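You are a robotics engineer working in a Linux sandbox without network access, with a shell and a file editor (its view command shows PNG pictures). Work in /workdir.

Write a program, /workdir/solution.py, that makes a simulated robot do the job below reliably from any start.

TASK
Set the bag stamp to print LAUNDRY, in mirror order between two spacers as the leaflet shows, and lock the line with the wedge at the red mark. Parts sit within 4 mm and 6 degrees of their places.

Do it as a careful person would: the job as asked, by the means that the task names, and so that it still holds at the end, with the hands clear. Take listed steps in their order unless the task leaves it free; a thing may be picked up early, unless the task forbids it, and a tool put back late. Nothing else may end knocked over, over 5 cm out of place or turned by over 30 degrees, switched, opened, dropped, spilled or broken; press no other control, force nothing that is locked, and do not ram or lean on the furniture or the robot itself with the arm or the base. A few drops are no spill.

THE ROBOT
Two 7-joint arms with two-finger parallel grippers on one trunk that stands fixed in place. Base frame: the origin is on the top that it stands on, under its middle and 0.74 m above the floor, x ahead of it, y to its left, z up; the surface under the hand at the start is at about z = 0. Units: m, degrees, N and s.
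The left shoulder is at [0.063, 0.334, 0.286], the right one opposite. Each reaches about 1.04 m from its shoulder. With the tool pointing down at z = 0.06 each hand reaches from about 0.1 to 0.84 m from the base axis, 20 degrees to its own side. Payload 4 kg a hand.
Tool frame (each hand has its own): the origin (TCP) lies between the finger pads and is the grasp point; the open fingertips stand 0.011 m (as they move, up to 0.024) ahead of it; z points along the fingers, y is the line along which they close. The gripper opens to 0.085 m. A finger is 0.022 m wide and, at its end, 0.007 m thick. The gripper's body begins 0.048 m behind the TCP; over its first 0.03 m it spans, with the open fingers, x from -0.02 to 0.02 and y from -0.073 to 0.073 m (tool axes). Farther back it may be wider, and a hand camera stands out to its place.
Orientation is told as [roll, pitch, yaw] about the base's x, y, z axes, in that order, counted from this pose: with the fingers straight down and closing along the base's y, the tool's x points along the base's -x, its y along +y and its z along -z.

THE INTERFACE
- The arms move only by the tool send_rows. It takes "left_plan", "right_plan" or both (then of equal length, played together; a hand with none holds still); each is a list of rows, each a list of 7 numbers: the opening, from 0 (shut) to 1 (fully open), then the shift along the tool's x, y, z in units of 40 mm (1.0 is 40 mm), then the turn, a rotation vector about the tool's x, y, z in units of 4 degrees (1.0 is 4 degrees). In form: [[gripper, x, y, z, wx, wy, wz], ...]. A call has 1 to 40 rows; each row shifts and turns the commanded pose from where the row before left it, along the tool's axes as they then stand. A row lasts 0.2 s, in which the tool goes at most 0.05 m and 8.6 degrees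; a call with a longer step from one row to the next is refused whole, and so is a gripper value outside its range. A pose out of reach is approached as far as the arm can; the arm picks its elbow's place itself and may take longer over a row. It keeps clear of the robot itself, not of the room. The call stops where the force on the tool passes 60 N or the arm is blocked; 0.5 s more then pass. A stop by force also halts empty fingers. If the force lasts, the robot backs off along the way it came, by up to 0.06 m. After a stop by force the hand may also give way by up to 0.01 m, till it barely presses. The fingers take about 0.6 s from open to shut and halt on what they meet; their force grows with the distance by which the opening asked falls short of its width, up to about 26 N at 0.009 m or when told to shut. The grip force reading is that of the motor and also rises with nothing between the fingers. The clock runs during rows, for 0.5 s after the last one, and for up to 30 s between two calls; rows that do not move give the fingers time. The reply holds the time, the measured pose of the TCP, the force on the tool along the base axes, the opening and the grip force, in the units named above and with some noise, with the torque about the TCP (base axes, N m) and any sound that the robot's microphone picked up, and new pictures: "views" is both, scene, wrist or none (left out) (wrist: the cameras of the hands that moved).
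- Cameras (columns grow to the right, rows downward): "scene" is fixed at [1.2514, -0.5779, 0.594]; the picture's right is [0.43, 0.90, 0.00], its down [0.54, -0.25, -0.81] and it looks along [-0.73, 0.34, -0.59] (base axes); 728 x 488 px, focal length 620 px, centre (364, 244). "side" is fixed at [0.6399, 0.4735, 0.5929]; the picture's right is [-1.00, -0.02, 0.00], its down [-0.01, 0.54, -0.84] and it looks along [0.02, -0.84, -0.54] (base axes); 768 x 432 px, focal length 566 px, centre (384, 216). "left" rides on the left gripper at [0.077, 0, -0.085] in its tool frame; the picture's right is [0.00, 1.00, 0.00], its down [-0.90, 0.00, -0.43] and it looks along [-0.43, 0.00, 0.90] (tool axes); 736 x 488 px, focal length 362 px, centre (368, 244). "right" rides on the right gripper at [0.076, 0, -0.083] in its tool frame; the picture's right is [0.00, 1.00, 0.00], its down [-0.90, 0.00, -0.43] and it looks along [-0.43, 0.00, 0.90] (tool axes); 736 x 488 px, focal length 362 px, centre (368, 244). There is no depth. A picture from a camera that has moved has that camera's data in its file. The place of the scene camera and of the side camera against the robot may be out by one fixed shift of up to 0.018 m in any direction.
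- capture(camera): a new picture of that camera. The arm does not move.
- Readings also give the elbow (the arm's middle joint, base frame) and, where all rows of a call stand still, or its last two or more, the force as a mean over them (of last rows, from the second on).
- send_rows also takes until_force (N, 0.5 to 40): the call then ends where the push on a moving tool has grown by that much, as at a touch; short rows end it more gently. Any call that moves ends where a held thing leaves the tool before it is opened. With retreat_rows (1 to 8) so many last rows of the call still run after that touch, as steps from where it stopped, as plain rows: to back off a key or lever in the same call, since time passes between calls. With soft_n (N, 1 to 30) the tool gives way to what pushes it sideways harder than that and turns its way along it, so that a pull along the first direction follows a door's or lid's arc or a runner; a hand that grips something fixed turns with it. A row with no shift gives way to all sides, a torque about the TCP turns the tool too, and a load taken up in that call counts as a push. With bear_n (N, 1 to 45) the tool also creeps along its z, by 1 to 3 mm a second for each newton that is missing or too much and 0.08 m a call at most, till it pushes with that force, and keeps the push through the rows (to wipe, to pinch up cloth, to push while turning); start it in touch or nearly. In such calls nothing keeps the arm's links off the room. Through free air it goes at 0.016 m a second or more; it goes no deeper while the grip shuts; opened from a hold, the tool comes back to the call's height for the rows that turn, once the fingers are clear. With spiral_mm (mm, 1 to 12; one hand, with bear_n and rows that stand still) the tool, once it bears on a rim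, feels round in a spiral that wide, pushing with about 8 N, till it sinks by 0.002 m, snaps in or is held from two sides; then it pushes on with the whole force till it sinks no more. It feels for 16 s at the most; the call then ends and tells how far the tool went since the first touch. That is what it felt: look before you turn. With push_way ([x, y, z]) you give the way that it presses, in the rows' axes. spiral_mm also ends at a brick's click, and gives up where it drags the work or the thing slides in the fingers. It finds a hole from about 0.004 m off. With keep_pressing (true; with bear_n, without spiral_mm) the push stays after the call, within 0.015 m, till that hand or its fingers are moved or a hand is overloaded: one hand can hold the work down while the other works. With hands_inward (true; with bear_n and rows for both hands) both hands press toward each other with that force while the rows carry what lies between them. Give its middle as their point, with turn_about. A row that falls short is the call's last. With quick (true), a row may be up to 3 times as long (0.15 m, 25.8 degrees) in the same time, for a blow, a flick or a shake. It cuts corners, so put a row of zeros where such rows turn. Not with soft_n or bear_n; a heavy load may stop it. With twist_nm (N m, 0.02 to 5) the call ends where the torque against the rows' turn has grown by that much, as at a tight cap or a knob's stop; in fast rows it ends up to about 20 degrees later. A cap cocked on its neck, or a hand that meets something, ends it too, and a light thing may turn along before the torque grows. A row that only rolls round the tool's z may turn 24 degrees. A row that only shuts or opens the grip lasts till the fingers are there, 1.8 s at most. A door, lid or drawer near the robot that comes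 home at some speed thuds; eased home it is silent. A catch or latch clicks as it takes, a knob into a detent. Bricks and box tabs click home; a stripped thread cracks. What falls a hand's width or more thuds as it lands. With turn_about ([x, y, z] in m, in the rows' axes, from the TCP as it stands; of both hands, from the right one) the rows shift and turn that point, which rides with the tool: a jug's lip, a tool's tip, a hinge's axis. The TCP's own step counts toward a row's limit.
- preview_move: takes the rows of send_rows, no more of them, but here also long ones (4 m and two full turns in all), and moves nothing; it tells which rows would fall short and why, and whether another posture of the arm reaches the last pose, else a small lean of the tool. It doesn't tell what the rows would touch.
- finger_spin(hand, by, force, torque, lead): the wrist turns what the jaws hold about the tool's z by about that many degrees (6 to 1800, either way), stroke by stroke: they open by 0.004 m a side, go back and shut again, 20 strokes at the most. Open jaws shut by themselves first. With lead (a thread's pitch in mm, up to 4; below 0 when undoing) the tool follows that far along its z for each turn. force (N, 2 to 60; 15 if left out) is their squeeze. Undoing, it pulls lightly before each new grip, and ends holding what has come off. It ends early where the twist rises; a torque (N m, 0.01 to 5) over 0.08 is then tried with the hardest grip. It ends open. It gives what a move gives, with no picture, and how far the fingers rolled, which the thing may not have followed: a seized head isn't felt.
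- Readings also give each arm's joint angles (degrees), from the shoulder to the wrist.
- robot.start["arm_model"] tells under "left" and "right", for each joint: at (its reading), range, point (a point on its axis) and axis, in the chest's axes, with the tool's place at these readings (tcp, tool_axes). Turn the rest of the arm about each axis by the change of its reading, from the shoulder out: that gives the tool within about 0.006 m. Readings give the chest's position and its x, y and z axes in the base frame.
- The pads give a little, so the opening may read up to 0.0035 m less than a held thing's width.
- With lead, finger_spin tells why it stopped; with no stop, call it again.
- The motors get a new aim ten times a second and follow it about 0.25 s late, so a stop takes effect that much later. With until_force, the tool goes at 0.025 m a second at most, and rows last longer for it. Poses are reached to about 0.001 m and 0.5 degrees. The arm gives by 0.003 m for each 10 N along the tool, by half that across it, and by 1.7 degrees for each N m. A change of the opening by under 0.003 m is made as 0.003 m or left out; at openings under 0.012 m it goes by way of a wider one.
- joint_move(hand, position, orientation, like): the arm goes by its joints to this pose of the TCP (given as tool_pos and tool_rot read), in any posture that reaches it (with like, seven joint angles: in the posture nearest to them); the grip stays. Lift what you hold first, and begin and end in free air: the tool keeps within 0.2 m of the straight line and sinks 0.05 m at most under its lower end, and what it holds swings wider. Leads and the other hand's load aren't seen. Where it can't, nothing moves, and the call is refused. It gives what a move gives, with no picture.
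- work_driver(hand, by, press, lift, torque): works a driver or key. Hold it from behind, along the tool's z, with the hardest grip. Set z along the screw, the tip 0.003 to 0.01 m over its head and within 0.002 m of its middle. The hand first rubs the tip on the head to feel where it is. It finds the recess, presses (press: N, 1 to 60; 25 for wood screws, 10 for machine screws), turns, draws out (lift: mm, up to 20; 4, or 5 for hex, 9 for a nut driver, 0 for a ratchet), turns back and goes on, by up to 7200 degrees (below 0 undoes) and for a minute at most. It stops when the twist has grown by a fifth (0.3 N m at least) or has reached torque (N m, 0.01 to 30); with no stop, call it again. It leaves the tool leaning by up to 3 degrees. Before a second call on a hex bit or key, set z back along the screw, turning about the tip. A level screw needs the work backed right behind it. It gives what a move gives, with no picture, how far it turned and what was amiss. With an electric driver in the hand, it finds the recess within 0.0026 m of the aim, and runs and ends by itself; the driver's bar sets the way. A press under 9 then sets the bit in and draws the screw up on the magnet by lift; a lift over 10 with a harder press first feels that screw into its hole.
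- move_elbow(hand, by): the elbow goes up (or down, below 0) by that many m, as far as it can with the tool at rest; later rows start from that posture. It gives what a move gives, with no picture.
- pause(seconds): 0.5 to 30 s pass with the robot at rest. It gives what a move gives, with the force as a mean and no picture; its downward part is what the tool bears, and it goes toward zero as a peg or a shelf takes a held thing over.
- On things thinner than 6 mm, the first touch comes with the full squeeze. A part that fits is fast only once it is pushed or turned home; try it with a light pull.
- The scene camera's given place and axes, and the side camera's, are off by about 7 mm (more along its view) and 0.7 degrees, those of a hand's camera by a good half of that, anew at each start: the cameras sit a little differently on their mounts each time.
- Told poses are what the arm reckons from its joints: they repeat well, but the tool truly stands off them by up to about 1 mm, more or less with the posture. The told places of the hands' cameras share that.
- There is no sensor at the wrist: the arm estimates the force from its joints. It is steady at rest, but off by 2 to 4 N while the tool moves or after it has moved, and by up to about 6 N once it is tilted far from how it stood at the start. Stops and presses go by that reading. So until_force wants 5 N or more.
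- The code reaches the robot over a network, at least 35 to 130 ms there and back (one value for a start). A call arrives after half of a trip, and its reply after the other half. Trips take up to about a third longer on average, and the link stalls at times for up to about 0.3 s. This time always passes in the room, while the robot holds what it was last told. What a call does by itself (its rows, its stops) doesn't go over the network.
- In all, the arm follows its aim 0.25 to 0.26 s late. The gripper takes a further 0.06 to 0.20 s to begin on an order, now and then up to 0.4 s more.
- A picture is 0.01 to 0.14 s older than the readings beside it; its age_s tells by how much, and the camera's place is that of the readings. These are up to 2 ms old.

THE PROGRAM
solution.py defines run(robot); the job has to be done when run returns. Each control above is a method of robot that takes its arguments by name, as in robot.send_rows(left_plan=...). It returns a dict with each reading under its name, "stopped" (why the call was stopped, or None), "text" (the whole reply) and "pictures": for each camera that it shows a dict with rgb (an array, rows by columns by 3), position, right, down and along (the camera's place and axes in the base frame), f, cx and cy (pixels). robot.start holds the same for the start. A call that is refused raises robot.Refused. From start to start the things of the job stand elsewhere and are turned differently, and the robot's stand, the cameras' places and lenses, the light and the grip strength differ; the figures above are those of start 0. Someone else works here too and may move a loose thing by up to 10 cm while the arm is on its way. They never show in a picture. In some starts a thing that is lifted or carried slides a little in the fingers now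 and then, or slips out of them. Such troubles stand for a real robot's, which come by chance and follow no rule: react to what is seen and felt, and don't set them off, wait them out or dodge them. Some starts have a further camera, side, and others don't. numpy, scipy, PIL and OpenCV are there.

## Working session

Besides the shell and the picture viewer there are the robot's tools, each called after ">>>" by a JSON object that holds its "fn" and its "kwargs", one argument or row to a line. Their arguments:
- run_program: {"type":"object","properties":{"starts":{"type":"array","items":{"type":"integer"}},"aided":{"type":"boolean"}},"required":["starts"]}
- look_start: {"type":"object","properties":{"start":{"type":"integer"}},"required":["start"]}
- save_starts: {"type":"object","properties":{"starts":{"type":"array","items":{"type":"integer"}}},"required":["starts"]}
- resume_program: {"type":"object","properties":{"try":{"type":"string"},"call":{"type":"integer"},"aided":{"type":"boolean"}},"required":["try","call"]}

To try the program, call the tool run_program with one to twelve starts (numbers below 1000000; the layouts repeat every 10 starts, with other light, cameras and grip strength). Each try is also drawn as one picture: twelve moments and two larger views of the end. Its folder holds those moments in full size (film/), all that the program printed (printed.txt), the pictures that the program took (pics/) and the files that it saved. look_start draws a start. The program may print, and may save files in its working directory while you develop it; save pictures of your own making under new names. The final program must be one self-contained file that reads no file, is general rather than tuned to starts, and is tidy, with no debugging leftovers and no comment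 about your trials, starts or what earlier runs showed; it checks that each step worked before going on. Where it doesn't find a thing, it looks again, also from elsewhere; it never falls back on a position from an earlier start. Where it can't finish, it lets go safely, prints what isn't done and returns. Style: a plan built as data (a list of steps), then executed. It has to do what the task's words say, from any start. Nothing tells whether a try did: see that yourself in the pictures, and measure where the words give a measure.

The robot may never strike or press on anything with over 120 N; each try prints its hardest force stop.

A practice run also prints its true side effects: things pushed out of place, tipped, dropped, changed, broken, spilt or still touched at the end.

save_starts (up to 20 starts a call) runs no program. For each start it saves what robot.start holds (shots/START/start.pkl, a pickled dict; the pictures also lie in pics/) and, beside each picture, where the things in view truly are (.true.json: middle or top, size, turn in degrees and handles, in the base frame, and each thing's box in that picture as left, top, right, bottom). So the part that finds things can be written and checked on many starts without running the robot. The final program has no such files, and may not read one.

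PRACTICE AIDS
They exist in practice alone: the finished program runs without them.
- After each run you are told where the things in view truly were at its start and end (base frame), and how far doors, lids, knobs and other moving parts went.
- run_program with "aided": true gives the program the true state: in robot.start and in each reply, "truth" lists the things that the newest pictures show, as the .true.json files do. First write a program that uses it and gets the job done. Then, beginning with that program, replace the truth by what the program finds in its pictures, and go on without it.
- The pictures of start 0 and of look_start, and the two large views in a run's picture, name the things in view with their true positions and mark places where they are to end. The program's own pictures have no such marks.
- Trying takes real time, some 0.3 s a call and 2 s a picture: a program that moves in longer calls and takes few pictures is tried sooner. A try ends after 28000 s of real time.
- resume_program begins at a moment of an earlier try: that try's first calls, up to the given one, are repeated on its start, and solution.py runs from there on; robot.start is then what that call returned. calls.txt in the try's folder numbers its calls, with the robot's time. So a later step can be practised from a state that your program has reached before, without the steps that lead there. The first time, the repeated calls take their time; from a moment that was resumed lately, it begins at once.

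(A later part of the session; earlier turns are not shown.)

>>> {"fn": "run_program", "kwargs": {
  "starts": [111,112,127,114],
  "aided": true
}}

```text
start 111: the program ran to its end; ended at 2655 s after 1621 calls; force stops 0; side effects: none; picture: runs/015_start111/film.png
truly, at the start (base frame, m): stamp chase middle [0.505, -0.309, 0.011], turned 113.0 degrees; spacer block middle [0.611, -0.165, 0.011], turned 62.0 degrees; letter y block middle [0.345, -0.208, 0.014], turned -121.0 degrees; letter r block middle [0.815, -0.471, 0.014], turned -31.0 degrees; letter d block middle [0.565, -0.099, 0.014], turned 168.0 degrees; letter n block middle [0.763, -0.333, 0.014], turned -26.0 degrees; letter u block middle [0.617, -0.232, 0.014], turned 16.0 degrees; letter a block middle [0.707, -0.391, 0.014], turned 24.0 degrees; letter l block middle [0.688, -0.497, 0.014], turned -16.0 degrees; spacer block middle [0.595, -0.438, 0.011], turned 4.0 degrees; locking wedge middle [0.415, -0.133, 0.012], turned 153.0 degrees; leaflet middle [0.355, -0.564, 0.133], turned 135.0 degrees; letter p block middle [0.496, -0.149, 0.014], turned 135.0 degrees; leaflet middle [0.219, -0.743, 0.133], turned -45.0 degrees; letter t block middle [0.657, -0.31, 0.014], turned -45.0 degrees; letter v block middle [0.734, -0.281, 0.014], turned 135.0 degrees
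truly, at the end (base frame, m): stamp chase middle [0.505, -0.309, 0.011], turned 113.0 degrees; spacer block middle [0.541, -0.391, 0.021], turned 113.0 degrees; letter y block middle [0.533, -0.373, 0.024], turned 113.0 degrees; letter r block middle [0.524, -0.353, 0.024], turned 113.0 degrees; letter d block middle [0.516, -0.334, 0.024], turned 113.0 degrees; letter n block middle [0.508, -0.314, 0.024], turned 113.0 degrees; letter u block middle [0.499, -0.293, 0.024], turned 113.0 degrees; letter a block middle [0.49, -0.272, 0.024], turned 113.0 degrees; letter l block middle [0.643, -0.221, 0.015], turned 146.0 degrees; spacer block middle [0.595, -0.438, 0.011], turned 4.0 degrees; locking wedge middle [0.415, -0.133, 0.012], turned 153.0 degrees; letter t block middle [0.657, -0.31, 0.014], turned -45.0 degrees; letter v block middle [0.734, -0.281, 0.014], turned 135.0 degrees; letter p block middle [0.496, -0.149, 0.014], turned 135.0 degrees; teal t-shirt middle [0.126, 0.14, 0.025], its own corners (two of the hem, then the upper outer ends) [[0.145, 0.192, 0.006], [0.127, 0.133, 0.005], [0.059, 0.161, 0.004], [0.238, 0.09, 0.005]], the middle of its top edge [0.119, 0.083, 0.005], 22% lying open; leaflet middle [0.314, -0.574, 0.133], turned 134.0 degrees
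[126] Looking again: injected drop.
[200] Looking again: injected drop.
[222] Looking again: the N is not where it was.
[282] Looking again: injected drop.
[310] Looking again: injected drop.
[428] Looking again: injected drop.
[798] Looking again: the hand was stopped on its way, or lost what it held.
[1618] Stopped: the L could not be brought to its place. Not done: set the L, set the spacer, set the wedge, lock the line.

start 112: the program ran to its end; ended at 878 s after 554 calls; force stops 0; side effects: none; picture: runs/015_start112/film.png
truly, at the start (base frame, m): stamp chase middle [0.438, -0.28, 0.011], turned -84.0 degrees; spacer block middle [0.516, -0.021, 0.011], turned -26.0 degrees; letter y block middle [0.676, -0.466, 0.014], turned 132.0 degrees; letter r block middle [0.819, -0.364, 0.014], turned 173.0 degrees; letter d block middle [0.324, -0.125, 0.014], turned -172.0 degrees; letter n block middle [0.797, -0.299, 0.014], turned -127.0 degrees; letter u block middle [0.434, -0.076, 0.014], turned -126.0 degrees; letter a block middle [0.534, -0.074, 0.014], turned 26.0 degrees; letter l block middle [0.723, -0.388, 0.014], turned -179.0 degrees; spacer block middle [0.603, -0.122, 0.011], turned -109.0 degrees; locking wedge middle [0.609, -0.183, 0.012], turned 70.0 degrees; leaflet middle [0.333, -0.527, 0.133], turned 129.0 degrees; letter p block middle [0.496, -0.149, 0.014], turned 135.0 degrees; letter t block middle [0.657, -0.31, 0.014], turned -45.0 degrees; leaflet middle [0.219, -0.743, 0.133], turned -45.0 degrees; letter v block middle [0.734, -0.281, 0.014], turned 135.0 degrees
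truly, at the end (base frame, m): stamp chase middle [0.438, -0.28, 0.011], turned -84.0 degrees; spacer block middle [0.429, -0.19, 0.021], turned 96.0 degrees; letter y block middle [0.431, -0.21, 0.024], turned -84.0 degrees; letter r block middle [0.433, -0.232, 0.024], turned -84.0 degrees; letter d block middle [0.436, -0.252, 0.024], turned -84.0 degrees; letter n block middle [0.438, -0.274, 0.024], turned 96.0 degrees; letter u block middle [0.44, -0.297, 0.024], turned -84.0 degrees; letter a block middle [0.443, -0.319, 0.024], turned -84.0 degrees; letter l block middle [0.445, -0.34, 0.024], turned -84.0 degrees; spacer block middle [0.446, -0.356, 0.021], turned -84.0 degrees; locking wedge middle [0.448, -0.369, 0.022], turned 96.0 degrees; letter p block middle [0.496, -0.149, 0.014], turned 135.0 degrees; leaflet middle [0.333, -0.527, 0.133], turned 129.0 degrees; letter t block middle [0.662, -0.313, 0.014], turned -30.0 degrees; letter v block middle [0.734, -0.281, 0.014], turned 135.0 degrees; teal t-shirt middle [0.126, 0.14, 0.025], its own corners (two of the hem, then the upper outer ends) [[0.145, 0.192, 0.006], [0.127, 0.133, 0.005], [0.059, 0.161, 0.004], [0.238, 0.09, 0.005]], the middle of its top edge [0.119, 0.083, 0.005], 22% lying open
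[44] Looking again: injected drop.
[178] Looking again: injected drop.
[207] Looking again: injected drop.
[235] Looking again: injected drop.
[291] Looking again: injected drop.
[551] The stamp is set to print LAUNDRY and locked.

start 127: the program ran to its end; ended at 857 s after 574 calls; force stops 0; side effects: none; picture: runs/015_start127/film.png
truly, at the start (base frame, m): stamp chase middle [0.505, -0.331, 0.011], turned 146.0 degrees; spacer block middle [0.541, -0.057, 0.011], turned 94.0 degrees; letter y block middle [0.652, -0.223, 0.014], turned -176.0 degrees; letter r block middle [0.724, -0.236, 0.014], turned 132.0 degrees; letter d block middle [0.385, -0.147, 0.014], turned 11.0 degrees; letter n block middle [0.716, -0.403, 0.014], turned 104.0 degrees; letter u block middle [0.597, -0.162, 0.014], turned 29.0 degrees; letter a block middle [0.615, -0.291, 0.014], turned 123.0 degrees; letter l block middle [0.559, -0.115, 0.014], turned 33.0 degrees; spacer block middle [0.3, -0.189, 0.011], turned 79.0 degrees; locking wedge middle [0.42, -0.056, 0.012], turned 126.0 degrees; leaflet middle [0.404, -0.548, 0.133], turned 139.0 degrees; letter p block middle [0.496, -0.149, 0.014], turned 135.0 degrees; letter t block middle [0.657, -0.31, 0.014], turned -45.0 degrees; teal t-shirt middle [0.126, 0.14, 0.025], its own corners (two of the hem, then the upper outer ends) [[0.145, 0.192, 0.006], [0.127, 0.133, 0.005], [0.059, 0.161, 0.004], [0.238, 0.09, 0.005]], the middle of its top edge [0.119, 0.083, 0.005], 22% lying open; letter v block middle [0.734, -0.281, 0.014], turned 135.0 degrees
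truly, at the end (base frame, m): stamp chase middle [0.505, -0.331, 0.011], turned 146.0 degrees; spacer block middle [0.58, -0.381, 0.021], turned -34.0 degrees; letter y block middle [0.564, -0.37, 0.024], turned 146.0 degrees; letter r block middle [0.545, -0.358, 0.024], turned 146.0 degrees; letter d block middle [0.528, -0.346, 0.024], turned 146.0 degrees; letter n block middle [0.51, -0.334, 0.024], turned 146.0 degrees; letter u block middle [0.491, -0.322, 0.024], turned 146.0 degrees; letter a block middle [0.472, -0.309, 0.024], turned 146.0 degrees; letter l block middle [0.454, -0.298, 0.024], turned 146.0 degrees; spacer block middle [0.441, -0.288, 0.021], turned 146.0 degrees; locking wedge middle [0.43, -0.281, 0.022], turned 147.0 degrees; letter t block middle [0.657, -0.31, 0.014], turned -45.0 degrees; letter p block middle [0.496, -0.149, 0.014], turned 135.0 degrees; letter v block middle [0.734, -0.281, 0.014], turned 135.0 degrees; leaflet middle [0.362, -0.606, 0.133], turned 137.0 degrees; teal t-shirt middle [0.126, 0.14, 0.025], its own corners (two of the hem, then the upper outer ends) [[0.145, 0.192, 0.006], [0.127, 0.133, 0.005], [0.059, 0.161, 0.004], [0.238, 0.09, 0.005]], the middle of its top edge [0.119, 0.083, 0.005], 22% lying open
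[71] Looking again: injected drop.
[126] Looking again: the chase is not where it was.
[213] Looking again: injected drop.
[232] Looking again: the fingers met something beside the D.
[253] Looking again: the fingers missed the D.
[328] Looking again: injected drop.
[354] Looking again: injected drop.
[382] Looking again: injected drop.
[571] The stamp is set to print LAUNDRY and locked.

start 114: the program ran to its end; ended at 3060 s after 1762 calls; force stops 0; side effects: none; picture: runs/015_start114/film.png
truly, at the start (base frame, m): stamp chase middle [0.487, -0.291, 0.011], turned -58.0 degrees; spacer block middle [0.621, -0.133, 0.011], turned -34.0 degrees; letter y block middle [0.679, -0.441, 0.014], turned -25.0 degrees; letter r block middle [0.773, -0.248, 0.014], turned -138.0 degrees; letter d block middle [0.519, -0.077, 0.014], turned 85.0 degrees; letter n block middle [0.643, -0.396, 0.014], turned 45.0 degrees; letter u block middle [0.376, -0.182, 0.014], turned 63.0 degrees; letter a block middle [0.697, -0.383, 0.014], turned 26.0 degrees; letter l block middle [0.767, -0.412, 0.014], turned 96.0 degrees; spacer block middle [0.349, -0.131, 0.011], turned -4.0 degrees; locking wedge middle [0.579, -0.414, 0.012], turned 7.0 degrees; leaflet middle [0.376, -0.5, 0.133], turned 139.0 degrees; letter p block middle [0.496, -0.149, 0.014], turned 135.0 degrees; letter t block middle [0.657, -0.31, 0.014], turned -45.0 degrees; teal t-shirt middle [0.126, 0.14, 0.025], its own corners (two of the hem, then the upper outer ends) [[0.145, 0.192, 0.006], [0.127, 0.133, 0.005], [0.059, 0.161, 0.004], [0.238, 0.09, 0.005]], the middle of its top edge [0.119, 0.083, 0.005], 22% lying open; leaflet middle [0.218, -0.743, 0.133], turned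 -45.0 degrees
truly, at the end (base frame, m): stamp chase middle [0.487, -0.291, 0.011], turned -58.0 degrees; spacer block middle [0.44, -0.214, 0.021], turned -58.0 degrees; letter y block middle [0.641, -0.222, 0.013], turned -125.0 degrees; letter r block middle [0.773, -0.248, 0.014], turned -138.0 degrees; letter d block middle [0.519, -0.077, 0.014], turned 85.0 degrees; letter n block middle [0.643, -0.396, 0.014], turned 45.0 degrees; letter u block middle [0.376, -0.182, 0.014], turned 63.0 degrees; letter a block middle [0.697, -0.383, 0.014], turned 26.0 degrees; letter l block middle [0.767, -0.412, 0.014], turned 96.0 degrees; spacer block middle [0.371, -0.095, 0.007], turned 27.0 degrees; locking wedge middle [0.579, -0.414, 0.012], turned 7.0 degrees; letter p block middle [0.496, -0.149, 0.014], turned 135.0 degrees; letter t block middle [0.657, -0.31, 0.014], turned -45.0 degrees; letter v block middle [0.734, -0.281, 0.014], turned 135.0 degrees; leaflet middle [0.376, -0.5, 0.133], turned 139.0 degrees; teal t-shirt middle [0.126, 0.14, 0.025], its own corners (two of the hem, then the upper outer ends) [[0.145, 0.192, 0.006], [0.127, 0.133, 0.005], [0.059, 0.161, 0.004], [0.238, 0.09, 0.005]], the middle of its top edge [0.119, 0.083, 0.005], 22% lying open
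[41] Looking again: the hand was stopped on its way, or lost what it held.
[68] Looking again: injected drop.
[144] Looking again: the chase is not where it was.
[148] Looking again: something lies where the Y was to be set down.
[193] Looking again: injected drop.
[215] Looking again: the hand was stopped on its way, or lost what it held.
[350] Looking again: injected drop.
[376] Looking again: the hand was stopped on its way, or lost what it held.
[649] Looking again: injected drop.
[680] Looking again: the Y does not sit in the fingers as it should.
[927] Looking again: injected drop.
[1759] Stopped: the Y could not be brought to its place. Not done: set the Y, set the R, set the D, set the N, set the U, set the A, set the L, set the spacer, set the wedge, lock the line.
```

```bash
cd /workdir; ls; wc -l src/*; cat mk.sh lg.sh; ls runs | tail -20
```

```text
body.py
cal.pkl
cases.py
cases_011.pkl
cases_012.pkl
core.py
crop.py
dv.py
ed.py
geo.pkl
geo.py
hooks.py
lg.sh
log002.pkl
log003.pkl
lst.py
m1.npy
mk.sh
mont.py
o1.txt
o2.txt
off.py
pics
runs
shots
solution.py
src
src_v2
src_v3
start0
stocks.pkl
t_a.py
t_b.py
t_c.py
t_d.py
t_e.py
t_f.py
t_g.py
t_h.py
t_i.py
t_j.py
t_k.py
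t_l.py
t_m.py
t_n.py
t_o.py
t_p.py
t_s.py
tn.sh
v
xlib.py
xp1.py
xp_drop.py
xp_fault.py
xp_pull.py
  338 src/10_base.py
  252 src/20_view.py
  307 src/30_find.py
  156 src/35_stock.py
  167 src/40_arm.py
  165 src/50_plan.py
  337 src/60_job.py
 1722 total
#!/bin/sh
cd /workdir; cat src/*.py "$@" > solution.py; python -c "import ast;ast.parse(open('solution.py').read())" && wc -l solution.py
#!/bin/sh
# capital-letter events of runs
for d in /workdir/runs/$1*; do echo "== $d"; grep -E '^\[[0-9]+\] [A-Z]' $d/dbg.txt | grep -v -E "PICK.*cost [0-9]{1,2} lean 0 w 30 None" | cut -c1-${2:-230}; done
010_start104
010_start106
010_start107
010_start110
011_start111
011_start112
011_start113
011_start114
012_start120
012_start121
012_start122
012_start123
012_start124
012_start125
012_start126
015_start111
015_start112
015_start114
015_start127
x012_start127
```

```bash
cd /workdir; cat src/10_base.py src/40_arm.py
```

```text
"""Set the bag stamp to print LAUNDRY and lock the line with the wedge.

Lengths are in mm and angles in degrees; poses are 4 x 4 matrices in the base frame.
A thing's own frame stands on the middle of its foot, with x along the line of type
(toward the red mark) and y toward the head of the letters.
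"""
import itertools
from collections import Counter
from contextlib import suppress
from dataclasses import dataclass
from functools import cache, cached_property

import cv2
import numpy as np
from scipy import ndimage
from scipy.spatial.transform import Rotation

# ---------------------------------------------------------------- the kit

LENGTH = 30.0                      # of every part, across the line
BODY, RELIEF, STROKE = 25.0, 2.0, 1.8
POCKET_X, POCKET_Y, FLOOR, RIM = 97.0, 15.7, 10.0, 21.0
WIDTH = {"L": 18, "A": 24, "U": 22, "N": 23, "D": 21, "R": 20, "Y": 25,
         "P": 19, "T": 27, "V": 26, "spacer": 14, "wedge": 10}
H = 10.5                           # half the height of a letter's centre lines
STROKES = {                        # mirrored, as they stand on the blocks
    "L": [[(5, H), (5, -H), (-5, -H)]],
    "A": [[(-8, -H), (0, H), (8, -H)], [(-5.6, -4.2), (5.6, -4.2)]],
    "U": [[(-7, H), (-7, -6.3), (-3.5, -H), (3.5, -H), (7, -6.3), (7, H)]],
    "N": [[(-7.5, H), (-7.5, -H), (7.5, H), (7.5, -H)]],
    "D": [[(6.5, H), (-1, H), (-6.5, 5.2), (-6.5, -5.2), (-1, -H), (6.5, -H), (6.5, H)]],
    "R": [[(6, -H), (6, H), (-2.2, H), (-6, 7.3), (-6, 2.7), (-2.2, -0.4), (6, -0.4)],
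          [(0, -0.4), (-6, -H)]],
    "Y": [[(-8.5, H), (0, 0), (8.5, H)], [(0, 0), (0, -H)]],
    "P": [[(5.5, -H), (5.5, H), (-2, H), (-5.5, 7.3), (-5.5, 1.7), (-2, -1.4), (5.5, -1.4)]],
    "T": [[(-9.5, H), (9.5, H)], [(0, H), (0, -H)]],
    "V": [[(-9, H), (0, -H), (9, H)]],
}
HEIGHT = {**dict.fromkeys(STROKES, BODY), "spacer": 22.0, "wedge": 24.0}
SAME_TURNED_ROUND = ("N", "spacer", "wedge")

WORD = "LAUNDRY"
LINE = ["spacer", *WORD[::-1], "spacer", "wedge"]      # from the far end to the red mark


class Trouble(Exception):
    """A step did not work, but may on another attempt."""


class GiveUp(Exception):
    """The job cannot be finished."""


# ---------------------------------------------------------------- geometry

X, Y, Z = np.eye(3)


def unit(v):
    return v / np.maximum(np.linalg.norm(v, axis=-1, keepdims=True), 1e-9)


def apart(a, b):
    """The distance between places, seen from above."""
    return np.linalg.norm(np.asarray(a)[..., :2] - np.asarray(b)[..., :2], axis=-1)


def wrap(angle):
    return (angle + 180.0) % 360.0 - 180.0


def frame(position=(0, 0, 0), rotation=np.eye(3)):
    pose = np.eye(4)
    pose[:3, :3], pose[:3, 3] = rotation, position
    return pose


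def shift(x=0.0, y=0.0, z=0.0):
    return frame((x, y, z))


def turn(rotvec):
    return frame(rotation=Rotation.from_rotvec(rotvec, degrees=True).as_matrix())


def twist(step):
    """The pose reached by a shift (first three numbers) and a turn (last three)."""
    return shift(*step[:3]) @ turn(step[3:])


def between(a, b):
    """Shift and turn from pose a to pose b, in the axes of a."""
    d = inv(a) @ b
    return np.r_[d[:3, 3], Rotation.from_matrix(d[:3, :3]).as_rotvec(degrees=True)]


def inv(pose):
    return frame(-pose[:3, :3].T @ pose[:3, 3], pose[:3, :3].T)


def apply(pose, points):
    return np.asarray(points) @ pose[:3, :3].T + pose[:3, 3]


def standing(x, y, yaw, z=0.0):
    return shift(x, y, z) @ turn(yaw * Z)


def heading(pose):
    return np.degrees(np.arctan2(-pose[0, 1], pose[1, 1]))


def tilt(pose):
    return np.degrees(np.arccos(np.clip(pose[2, 2], -1, 1)))


def box(x0, x1, y0, y1, z0, z1):
    return np.array([[x0, y0, z0], [x1, y1, z1]], float)


def hidden_by(eye, points, pose, boxes, margin):
    """Which points lie behind one of the boxes (given in the frame pose), seen from eye."""
    back = inv(pose)
    start = apply(back, eye)
    rays = apply(back, points) - start
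    rays[np.abs(rays) < 1e-9] = 1e-9
    hidden = np.zeros(len(points), bool)
    for low, high in boxes:
        a, b = (low - margin - start) / rays, (high + margin - start) / rays
        enter, leave = np.minimum(a, b).max(1), np.maximum(a, b).min(1)
        hidden |= (enter < leave) & (enter < 1) & (leave > 0)
    return hidden


# ---------------------------------------------------------------- shapes

# What the picture does across an edge, going outward from the solid.
LIGHTER, DARKER, LESS_WARM, CHANGES = range(4)


def edge(a, b, face, other, cue, outline=True, step=2.5):
    """Sample rows: point, tangent, normals of the two faces, cue, shows as outline only."""
    a, b = np.array(a, float), np.array(b, float)
    length = np.linalg.norm(b - a)
    spots = np.linspace(1.2, length - 1.2, max(2, int(length / step)))
    return [np.r_[a + s * unit(b - a), unit(b - a), face, other, cue, outline] for s in spots]


def box_edges(solid, cue, outline=True, step=2.5, keep=lambda normal: True):
    rows = []
    for along in range(3):
        i, j = (along + 1) % 3, (along + 2) % 3
        for side_i in (0, 1):
            for side_j in (0, 1):
                ends = solid.copy()
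                ends[:, i], ends[:, j] = solid[side_i, i], solid[side_j, j]
                faces = np.eye(3)[i] * (2 * side_i - 1), np.eye(3)[j] * (2 * side_j - 1)
                if keep(faces[0] + faces[1]):
                    rows += edge(*ends, *faces, cue, outline, step)
    return rows


def segments(letter):
    return [np.array(pair, float) for line in STROKES[letter] for pair in zip(line, line[1:])]


def stroke_distance(letter, xy):
    nearest = np.inf
    for a, b in segments(letter):
        along = np.clip((xy - a) @ (b - a) / ((b - a) @ (b - a)), 0, 1)
        nearest = np.minimum(nearest, np.linalg.norm(xy - a - along[..., None] * (b - a), axis=-1))
    return nearest


def relief_edges(letter):
    rows = []
    for a, b in segments(letter):
        t = unit(b - a)
        n = np.array([-t[1], t[0]])
        spots = np.linspace(a, b, int(np.linalg.norm(b - a) / 2) + 2)
        walls = [(p, s * n) for p in spots for s in (1, -1)] + [(a, -t), (b, t)]
        for p, out in walls:
            if stroke_distance(letter, p + 3.2 * out) > 3.1:
                for z, face in ((BODY + RELIEF, Z), (BODY, -Z)):
                    rows.append(np.r_[p + STROKE * out, z, -out[1], out[0], 0, face, out, 0,
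                                      LIGHTER, True])
    return rows


class Shape:
    """The solid boxes of a thing and points on the edges that show in pictures."""

    def __init__(self, boxes, rows):
        rows = np.array(rows)
        self.boxes = boxes
        self.points, self.tangents, self.faces, self.others = np.split(rows[:, :12], 4, axis=1)
        self.cues, self.outline = rows[:, 12].astype(int), rows[:, 13] > 0


def part_box(kind, inset=0.0):
    x, y = WIDTH[kind] / 2 - inset, LENGTH / 2 - inset
    return box(-x, x, -y, y, 0, HEIGHT[kind] - inset)


def part_shape(kind):
    if kind == "spacer":
        rows = box_edges(part_box(kind, 0.2), CHANGES, outline=False, step=2)
    elif kind == "wedge":
        rows = wedge_edges()
    else:
        rows = box_edges(part_box(kind, 0.15), LESS_WARM, step=4) + relief_edges(kind)
    return Shape([part_box(kind)], rows)


def wedge_edges():
    """Straight above, tapering toward the foot."""
    x, y, top, waist, foot = WIDTH["wedge"] / 2, LENGTH / 2, HEIGHT["wedge"] - 0.2, 9.0, 3.8
    rows = box_edges(box(-x, x, -y, y, waist, top), LESS_WARM, step=2, keep=lambda n: n[2] >= 0)
    rows += box_edges(box(-foot, foot, -y, y, 0, top), LESS_WARM, step=2, keep=lambda n: n[2] < 0)
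    for i, j in itertools.product((1, -1), repeat=2):
        rows += edge((i * x, j * y, waist), (i * foot, j * y, 0), i * X, j * Y, LESS_WARM, step=1.5)
    return rows


def chase_shape():
    base, rim = box(-111, 111, -32, 32, 0, FLOOR), box(-108, 108.8, -26.8, 26.8, FLOOR, RIM - 0.3)
    x, y, top = POCKET_X + 0.15, POCKET_Y + 0.1, RIM - 0.3
    rows = box_edges(base, LIGHTER, step=6)
    rows += box_edges(rim, CHANGES, step=4, keep=lambda n: n[2] > 0)
    for s in (1, -1):
        rows += edge((-x, s * y, top), (x, s * y, top), Z, -s * Y, DARKER, False, 4)
        rows += edge((s * x, -y, top), (s * x, y, top), Z, -s * X, DARKER, False, 2)
    for a, b, out in (((100.1, -12), (100.1, 12), -X), ((106.1, -12), (106.1, 12), X),
                      ((100.1, -12), (106.1, -12), -Y), ((100.1, 12), (106.1, 12), Y)):
        rows += edge((*a, RIM), (*b, RIM), Z, out, LESS_WARM, False, 2)
    walls = [box(-108, -x, -26.8, 26.8, FLOOR, top), box(x, 108.8, -26.8, 26.8, FLOOR, top),
             box(-x, x, -26.8, -y, FLOOR, top), box(-x, x, y, 26.8, FLOOR, top)]
    return Shape([base] + walls, rows)


SHAPES = {**{kind: part_shape(kind) for kind in WIDTH}, "chase": chase_shape()}


@dataclass(eq=False)
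class Thing:
    kind: str
    pose: np.ndarray

    @property
    def shape(self):
        return SHAPES[self.kind]

    @property
    def size(self):
        return np.ptp(self.shape.boxes[0], axis=0)

    @property
    def middle(self):
        return apply(self.pose, self.size[2] / 2 * Z)

    @property
    def corners(self):
        return apply(self.pose, list(itertools.product(*self.shape.boxes[0].T)))

    @property
    def coloured_spots(self):
        """Points on the face that is uppermost, or on the chase's red mark."""
        if self.kind == "chase":
            return apply(self.pose, [(103, y, RIM) for y in (-6, 0, 6)])
        up = np.abs(self.pose[2, :3]).argmax()
        spots = np.array(list(itertools.product((-0.2, 0, 0.2), repeat=2)))
        spots = np.insert(spots, up, 0.5 * np.sign(self.pose[2, up]), axis=1)
        return apply(self.pose, (spots + Z / 2) * self.size)

    def turned(self, rotation):
        """A copy, turned about its middle."""
        middle = shift(z=self.size[2] / 2)
        return Thing(self.kind, self.pose @ middle @ rotation @ inv(middle))

    def distance(self, points):
        """From the thing's surface; below zero inside it."""
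        local = apply(inv(self.pose), points)
        gaps = np.array([np.maximum(low - local, local - high) for low, high in self.shape.boxes])
        return (np.linalg.norm(np.maximum(gaps, 0), axis=-1) + np.minimum(gaps.max(-1), 0)).min(0)

    def neighbours(self, things):
        """Those that stand near enough to hide some of this one."""
        return [other for other in things if other is not self and
                apart(other.middle, self.middle) < 45 + max(*self.size, *other.size) * 0.7]


def laid_down(kind, attitude, xy=(0, 0), level=0.0):
    """The part, turned so, resting on that level with its middle over xy."""
    part = Thing(kind, attitude)
    bottom = part.corners[:, 2].min() - (RELIEF if kind in STROKES and tilt(attitude) > 135 else 0)
    return Thing(kind, shift(*(np.asarray(xy)[:2] - part.middle[:2]), level - bottom) @ attitude)


UPRIGHT = np.eye(4)
ON_A_SIDE = [turn(90 * axis) for axis in (X, -X, Y, -Y)]
UPSIDE_DOWN = turn(180 * Y)
ATTITUDES = [UPRIGHT, *ON_A_SIDE, UPSIDE_DOWN]


# ---------------------------------------------------------------- the hand

FULL_OPENING, FINGER_WIDTH = 85.0, 22.0
POINTING_DOWN = turn(180 * Y)
WRIST_AND_CAMERA = [box(-62, 45, -45, 45, -330, -81), box(45, 95, -23, 23, -115, -78)]


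def tip_length(opening):
    """How far the fingertips stand ahead of the TCP; they swing forward as they shut."""
    return np.sqrt(57.1 ** 2 - (opening / 2 - 5.3) ** 2) - 32.7


def gripper_boxes(opening):
    """Pads, the links behind them, knuckles and palm, in the tool's frame."""
    gap, tip = opening / 2, tip_length(opening)
    one_side = [box(-11, 11, gap, gap + 7.3, tip - 38, tip),
                box(-9, 9, gap + 5, gap + 16, tip - 40, tip - 9),
                box(-21, 21, gap - 1, gap + 38, -75, tip - 34),
                box(-21, 21, 0.72 * gap, gap + 10, -75, tip - 34 - 0.25 * gap)]
    other_side = [np.sort(solid * [1, -1, 1], axis=0) for solid in one_side]
    return one_side + other_side + [box(-38, 38, -45, 45, -140, -58)]


@cache
def hand_points(opening):
    """Points all over the hand's outside, closer together on its small parts."""
    points = []
    for solid in gripper_boxes(opening) + WRIST_AND_CAMERA:
        size = np.ptp(solid, axis=0)
        step = np.clip(size.min() / 3, 3.7, 15)
        spans = [np.linspace(*ends, int(np.ceil(side / step)) + 1) for ends, side in zip(solid.T, size)]
        lattice = np.array(list(itertools.product(*spans)))
        points.append(lattice[((lattice == solid[0]) | (lattice == solid[1])).any(1)])
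    return np.vstack(points)


# ---------------------------------------------------------------- the arm

def tool_pose(position, yaw):
    """Fingers down, the hand camera looking toward yaw."""
    return shift(*position) @ turn(yaw * Z) @ POINTING_DOWN


def lean_and_yaw(tool):
    """The tool's turn as a yaw with the fingers down, followed by a lean about a level axis."""
    lean = tilt(tool @ POINTING_DOWN) * unit(np.cross(-Z, tool[:3, 2]))
    return lean, heading(turn(-lean) @ tool)


class Arm:
    """One hand, moved along straight lines; it keeps track of the pose last commanded."""

    def __init__(self, robot, side):
        self.robot, self.side = robot, side
        model = robot.start["arm_model"][side]
        self.roll_sign = -np.sign(np.dot(model["axis"][-1], model["tool_axes"][2]))
        self.read(robot.start)
        self.camera = Camera(inv(self.pose) @ told_camera(robot.start["pictures"][side]))
        self.aim, self.asked = self.pose, FULL_OPENING
        joints = 1000 * (np.array(model["point"]) + robot.start["chest position"])
        self.shoulder = np.array([*joints[0, :2], joints[1, 2]])
        self.upper_arm, self.forearm, self.hand = np.linalg.norm(
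            np.diff([self.shoulder, joints[3], joints[5], self.position], axis=0), axis=1)

    def read(self, reply):
        rotation = Rotation.from_euler("xyz", reply[f"{self.side}_tool_rot"], degrees=True)
        position = 1000 * np.array(reply[f"{self.side}_tool_pos"])
        self.pose = frame(position, rotation.as_matrix()) @ POINTING_DOWN
        self.opening = 1000 * reply[f"{self.side}_grip_width"]
        self.roll = self.roll_sign * reply[f"{self.side}_joint angles"][-1]
        self.elbow_height = 1000 * reply[f"{self.side}_elbow"][2]

    @property
    def position(self):
        return self.pose[:3, 3]

    def holds(self, width):
        return abs(self.opening - width) < 3.5

    def bearing(self, place):
        x, y = np.asarray(place)[:2] - self.shoulder[:2]
        return np.degrees(np.arctan2(y, x))

    def elbow_and_wrist(self, tool):
        """Where they are for this tool pose, with the elbow at its highest."""
        wrist = apply(tool, -self.hand * Z)
        length, outward = np.linalg.norm(wrist - self.shoulder), unit(wrist - self.shoulder)
        along = (self.upper_arm ** 2 + length ** 2 - self.forearm ** 2) / (2 * length)
        above = np.sqrt(max(self.upper_arm ** 2 - along ** 2, 0))
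        return self.shoulder + along * outward + above * unit(Z - outward[2] * outward), wrist

    def underside(self, tool):
        """Points under the arm's links, with room for the elbow to sag."""
        elbow, wrist = self.elbow_and_wrist(tool)
        return np.linspace([(self.shoulder + elbow) / 2, wrist], elbow, 5).reshape(-1, 3) - 110 * Z

    def posture(self, tool):
        """With the elbow up: the length to spare, and the wrist's swivel, bend and roll."""
        elbow, wrist = self.elbow_and_wrist(tool)
        forearm, level = unit(wrist - elbow), unit(np.cross(Z, wrist - self.shoulder))
        axes = np.array([np.cross(level, forearm), level, forearm]) @ tool[:3, :3]
        spare = self.upper_arm + self.forearm - np.linalg.norm(wrist - self.shoulder)
        swivel, roll = np.degrees(np.arctan2([axes[1, 2], axes[2, 1]], [axes[0, 2], axes[2, 0]]))
        return spare, swivel, tilt(axes), roll

    def strain(self, tool):
        """Zero where the arm is at ease, growing toward its limits, infinite beyond them."""
        spare, swivel, bend, roll = self.posture(tool)
        margins = np.array([(spare - 25) / 30, (470 - spare) / 20, (110 - abs(swivel)) / 30,
                            (bend - 6) / 14, (108 - bend) / 12, (158 - abs(roll)) / 25])
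        return np.inf if margins.min() < 0 else float(10 * np.sum(np.maximum(1 - margins, 0) ** 2))

    def way(self, start, goal, roll):
        """Poses from start to goal, turning whichever way keeps the wrist's roll in its range."""
        (lean, yaw), (last_lean, last_yaw) = lean_and_yaw(start), lean_and_yaw(goal)

        def poses(swing):
            angle = max(abs(swing), 2 * np.linalg.norm(last_lean - lean))
            count = int(max(angle / 20, apart(start[:3, 3], goal[:3, 3]) / 120, 1))
            return [shift(*(1 - t) * start[:3, 3] + t * goal[:3, 3])
                    @ turn((1 - t) * lean + t * last_lean) @ tool_pose((0, 0, 0), yaw + t * swing)
                    for t in np.linspace(0, 1, count + 1)]

        def winding(way):
            rolls = np.unwrap([roll] + [self.posture(tool)[3] for tool in way], period=360)
            return np.abs(rolls[1:]).max()

        swing = wrap(last_yaw - yaw)
        short, long = poses(swing), poses(swing - np.copysign(360, swing))
        return (short if winding(short) <= max(170, winding(long)) else long)[1:]

    def row(self, step=np.zeros(6)):
        return [self.asked / FULL_OPENING, *(step[:3] / 40).tolist(), *(step[3:] / 4).tolist()]

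    def send(self, rows, **options):
        """Play the rows; tell whether they were stopped."""
        for first in range(0, len(rows), 40):
            plan = {f"{self.side}_plan": rows[first:first + 40]}
            reply = self.robot.send_rows(**plan, **options)
            self.read(reply)
            if reply["stopped"]:
                return True
        return False

    def has_reached(self, goal):
        return bool((np.abs(between(goal, self.pose)) < [4, 4, 4, 2, 2, 2]).all())

    def reckon(self, goal, stopped=False):
        """The tool scatters about the commanded pose, so one reading counts only in part."""
        trust = 0.4 if self.has_reached(goal) and not stopped else 1.0
        self.aim = goal @ twist(trust * between(goal, self.pose))

    def follow(self, poses, pace=40.0, **options):
        """Go through the poses at pace mm a row; tell whether the arm was stopped."""
        rows = []
        for here, goal in zip([self.aim, *poses], poses):
            step = between(here, goal)
            distance, angle = np.linalg.norm(step[:3]), np.linalg.norm(step[3:])
            count = int(np.ceil(max(distance / pace, angle / 8.0, 1)))
            way = [here @ twist(step * k / count) for k in range(count + 1)]
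            rows += [self.row(between(a, b)) for a, b in zip(way, way[1:])]
        stopped = self.send(rows, **options)
        self.reckon(poses[-1], stopped)
        return stopped

    def travel(self, goal, pace=40.0):
        """Through free air, in stretches short enough to keep the elbow up."""
        way = self.way(self.aim, goal, self.roll)
        for stretch in np.array_split(way, (len(way) + 4) // 5):
            if self.follow(list(stretch), pace):
                raise Trouble("the hand was stopped on its way, or lost what it held")
            self.raise_elbow()
        if not self.has_reached(goal):
            raise Trouble("the hand did not get to where it was sent")

    def raise_elbow(self):
        """The elbow sinks as the hand turns to and fro, and would come down on the leaflet."""
        highest = self.elbow_and_wrist(self.pose)[0][2]
        sag = highest - self.elbow_height
        if sag > max(10, 0.12 * (highest - self.shoulder[2])):
            self.read(self.robot.move_elbow(hand=self.side, by=0.9 * sag / 1000))

    def feel(self, *poses, pace=3.0, force=6.0):
        """Go gently through the poses, stopping at a touch; tell by how much it fell short."""
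        self.follow(poses, pace, until_force=force)
        return np.linalg.norm(poses[-1][:3, 3] - self.position)

    def rise(self, height, pace=15.0):
        self.follow([shift(z=height) @ self.aim], pace)

    def grip(self, opening):
        self.asked = float(np.clip(opening, 0, FULL_OPENING))
        self.send([self.row()])

    def look(self):
        self.send([self.row()])
        picture = self.robot.capture(camera=self.side)["pictures"][self.side]
        view = View(picture, self.camera, self.opening)
        self.pose = view.tool
        self.reckon(self.aim)
        return view
```

```bash
cd /workdir; cat src/50_plan.py
```

```text
# ---------------------------------------------------------------- choosing grips and places

HOVER = 43.0                       # how far above a grip the hand looks and carries
PLAY = 7.0                         # how much wider than the part the fingers open
DETOUR = 45.0                      # the cost of setting a part down and gripping it anew


@dataclass
class Move:
    """A grip (the tool in the part's frame) and where to set the part; no goal means its slot."""
    cost: float
    pose: np.ndarray = None
    grip: np.ndarray = None
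    width: float = LENGTH
    goal: np.ndarray = None


def cheapest(moves):
    return min(moves, key=lambda move: move.cost, default=Move(np.inf))


def pad_overlap(part, grip, width):
    """The area of the part's side under a pad, and how far that lies from the side's middle."""
    across = np.abs(grip[:3, 1]).argmax()
    spots = np.insert(level_grid((0, 0), 0.45, 0.09).reshape(-1, 2), across, 0, axis=1) * part.size
    x, _, z = apply(inv(grip), spots + part.size[2] / 2 * Z).T
    under = (np.abs(x) < FINGER_WIDTH / 2) & (z < tip_length(width))
    off_middle = np.linalg.norm(spots[under].mean(0)) if under.any() else np.inf
    return under.mean() * part.size.prod() / width, off_middle


class Planner:
    def __init__(self, arm, stock):
        self.arm, self.stock = arm, stock
        self.failed, self.taken = [], []       # grips that did not work, places found occupied

    def cost(self, tool, width, part=None):
        """How awkward it is to have the opened hand there, and to come down to there."""
        strain = self.arm.strain(tool) + self.arm.strain(shift(z=HOVER) @ tool)
        if not np.isfinite(strain):
            return np.inf
        points = apply(tool, hand_points(width + PLAY))
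        low = points[points[:, 2] < 60]
        near = [thing for thing in self.stock.things
                if thing is not part and thing.distance(tool[:3, 3]) < 170]
        gap = min([low[:, 2].min(initial=9)] + [thing.distance(low).min(initial=9) for thing in near])
        if gap < 0.5:
            return np.inf
        repeats = sum(np.abs(between(tool, failed)).max() < 5 for failed in self.failed)
        risk = self.stock.site.risk(np.vstack([points, self.arm.underside(tool)]))
        return strain + 5 * max(3 - gap, 0) ** 2 + risk + DETOUR * repeats

    def next_move(self, part, to_seat):
        """Straight to its slot where that can be done, else to a free place on the table."""
        direct = self.seating(part) if to_seat else Move(np.inf)
        return direct if direct.cost < DETOUR else cheapest([direct, self.shifting(part)])

    def seating(self, part):
        """Fingers on the part's ends, above the rim and clear of the part before it in the line."""
        if quarter_turns_from_upright(part.kind, part.pose) > 0.1:
            return Move(np.inf)
        upright = part.pose if tilt(part.pose) < 90 else part.turned(UPSIDE_DOWN).pose
        aside = max(0, (FINGER_WIDTH - WIDTH[part.kind]) / 2 + 1.5)
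        over = shift(aside, 0, RIM - FLOOR + 2 + tip_length(LENGTH))
        target = self.stock.chase.pose @ slot(self.stock.set_count)
        moves = []
        for yaw in (0, 180):
            grip = over @ turn(yaw * Z) @ POINTING_DOWN
            hand = apply(target @ grip, hand_points(LENGTH + PLAY))
            arrival = (self.arm.strain(target @ grip) + self.arm.strain(shift(z=HOVER) @ target @ grip)
                       + self.stock.site.risk(hand))
            for half_turn in (0, 180) if part.kind in SAME_TURNED_ROUND else (0,):
                pose = upright @ turn(half_turn * Z)
                swing = abs(self.arm.posture(pose @ grip)[3] - self.arm.posture(target @ grip)[3])
                moves.append(Move(self.cost(pose @ grip, LENGTH, part) + arrival + swing / 100, pose, grip))
        return cheapest(moves)

    def shifting(self, part):
        """The best way to bring the part to a free place, as near upright as one grip allows."""
        options = []
        for axes, width in self.approaches(part):
            for attitude in ATTITUDES:
                then = attitude @ axes
                if abs(then[2, 1]) < 0.05 and tilt(then @ POINTING_DOWN) < 56:
                    laid = laid_down(part.kind, attitude).pose
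                    move = cheapest(self.grips(part, axes, width, laid))
                    move.cost += DETOUR * (1 + 4 * quarter_turns_from_upright(part.kind, attitude))
                    options.append(move)
        best, spots = Move(np.inf), self.free_spots(part)
        for move in sorted(options, key=lambda option: option.cost):
            if move.cost < best.cost:
                best = cheapest([best, self.staging(part, move, spots)])
        return best

    def approaches(self, part):
        """Turns of the tool, in the part's frame, with the fingers closing along a level axis."""
        for axis, width in zip(np.eye(3), part.size):
            if abs(part.pose[2, :3] @ axis) < 0.5:
                down = unit(-part.pose[2, :3] + (part.pose[2, :3] @ axis) * axis)
                for across, lean in itertools.product((axis, -axis), range(-50, 51, 10)):
                    axes = np.c_[np.cross(across, down), across, down]
                    yield frame(rotation=axes) @ turn(lean * Y), float(width)

    def grips(self, part, axes, width, laid):
        """Grips with the tool turned so, that also keep the hand off the table when the part is laid."""
        middle = shift(z=part.size[2] / 2) @ axes
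        if not np.isfinite(self.arm.strain(part.pose @ middle @ shift(z=-tip_length(width)))):
            return
        for aside in (0, 3, -3, 6, -6):
            for depth in range(8, -13, -2):
                grip = middle @ shift(aside, 0, depth - tip_length(width))
                area, off_middle = pad_overlap(part, grip, width)
                if area < 45:
                    break
                if apply(laid @ grip, hand_points(width))[:, 2].min() > 2.5:
                    cost = self.cost(part.pose @ grip, width, part)
                    if np.isfinite(cost):
                        leaning = sum(tilt(pose @ grip @ POINTING_DOWN) ** 2 for pose in (part.pose, laid))
                        yield Move(cost + 1500 / area + off_middle + leaning / 300, part.pose, grip, width, laid)
                        break

    def free_spots(self, part):
        """A few roomy places, well apart, where the arm works at ease."""
        site = self.stock.site
        room = site.room([thing for thing in self.stock.things if thing is not part])
        for place in self.taken:
            room = np.minimum(room, apart(site.grid, place) - 40)
        reach = apart(site.grid, self.arm.shoulder)
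        detour = apart(site.grid, part.middle) + apart(site.grid, self.stock.chase.middle)
        merit = np.minimum(room, 70) - detour / 25 - np.abs(reach - 540) / 20
        merit = np.where((room > 30) & (reach > 380) & (reach < 660), 200 + merit, 0)
        return [site.grid[cell] for cell in peaks(merit, 25 / site.CELL, 1, 6)]

    def staging(self, part, move, spots):
        """Complete a move that tells how the part is to lie: where, and turned which way."""
        start, moves = shift(z=HOVER) @ move.pose @ move.grip, []
        roll = self.arm.posture(start)[3]
        for rank, spot in enumerate(spots):
            for yaw in (45, 135, 225, 315):
                goal = standing(*spot, self.arm.bearing(spot) + yaw) @ move.goal
                cost = move.cost + 2 * rank + self.cost(goal @ move.grip, move.width, part)
                if np.isfinite(cost):
                    way = self.arm.way(start, shift(z=HOVER) @ goal @ move.grip, roll)
                    cost += min(max(map(self.arm.strain, way)), 100) + len(way) / 2
                    moves.append(Move(cost, move.pose, move.grip, move.width, goal))
        return cheapest(moves)

    def resting_place(self, part, grip, width):
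        """Where to lay the held part, on the side that is nearest to being its bottom."""
        move = Move(0, part.pose, grip, width, laid_down(part.kind, nearest_attitude(part.pose)).pose)
        return self.staging(part, move, self.free_spots(part)).goal

    def vantage(self, place, yaw, aside, heights):
        """The lowest safe tool pose from which the camera sees the place, looking toward yaw."""
        outward = turn(self.arm.bearing(place) * Z)
        for height, lean in itertools.product(heights, (0, 15, 30, 45)):
            tool = (shift(*place[:2]) @ outward @ turn(-lean * Y) @ inv(outward)
                    @ turn(yaw * Z) @ tool_pose((-aside, 0, height), 0))
            hand = apply(tool, hand_points(FULL_OPENING))
            if np.isfinite(self.arm.strain(tool)) and hand[:, 2].min() > 55:
                if self.stock.site.risk(hand) < 1:
                    return tool
        return None
```

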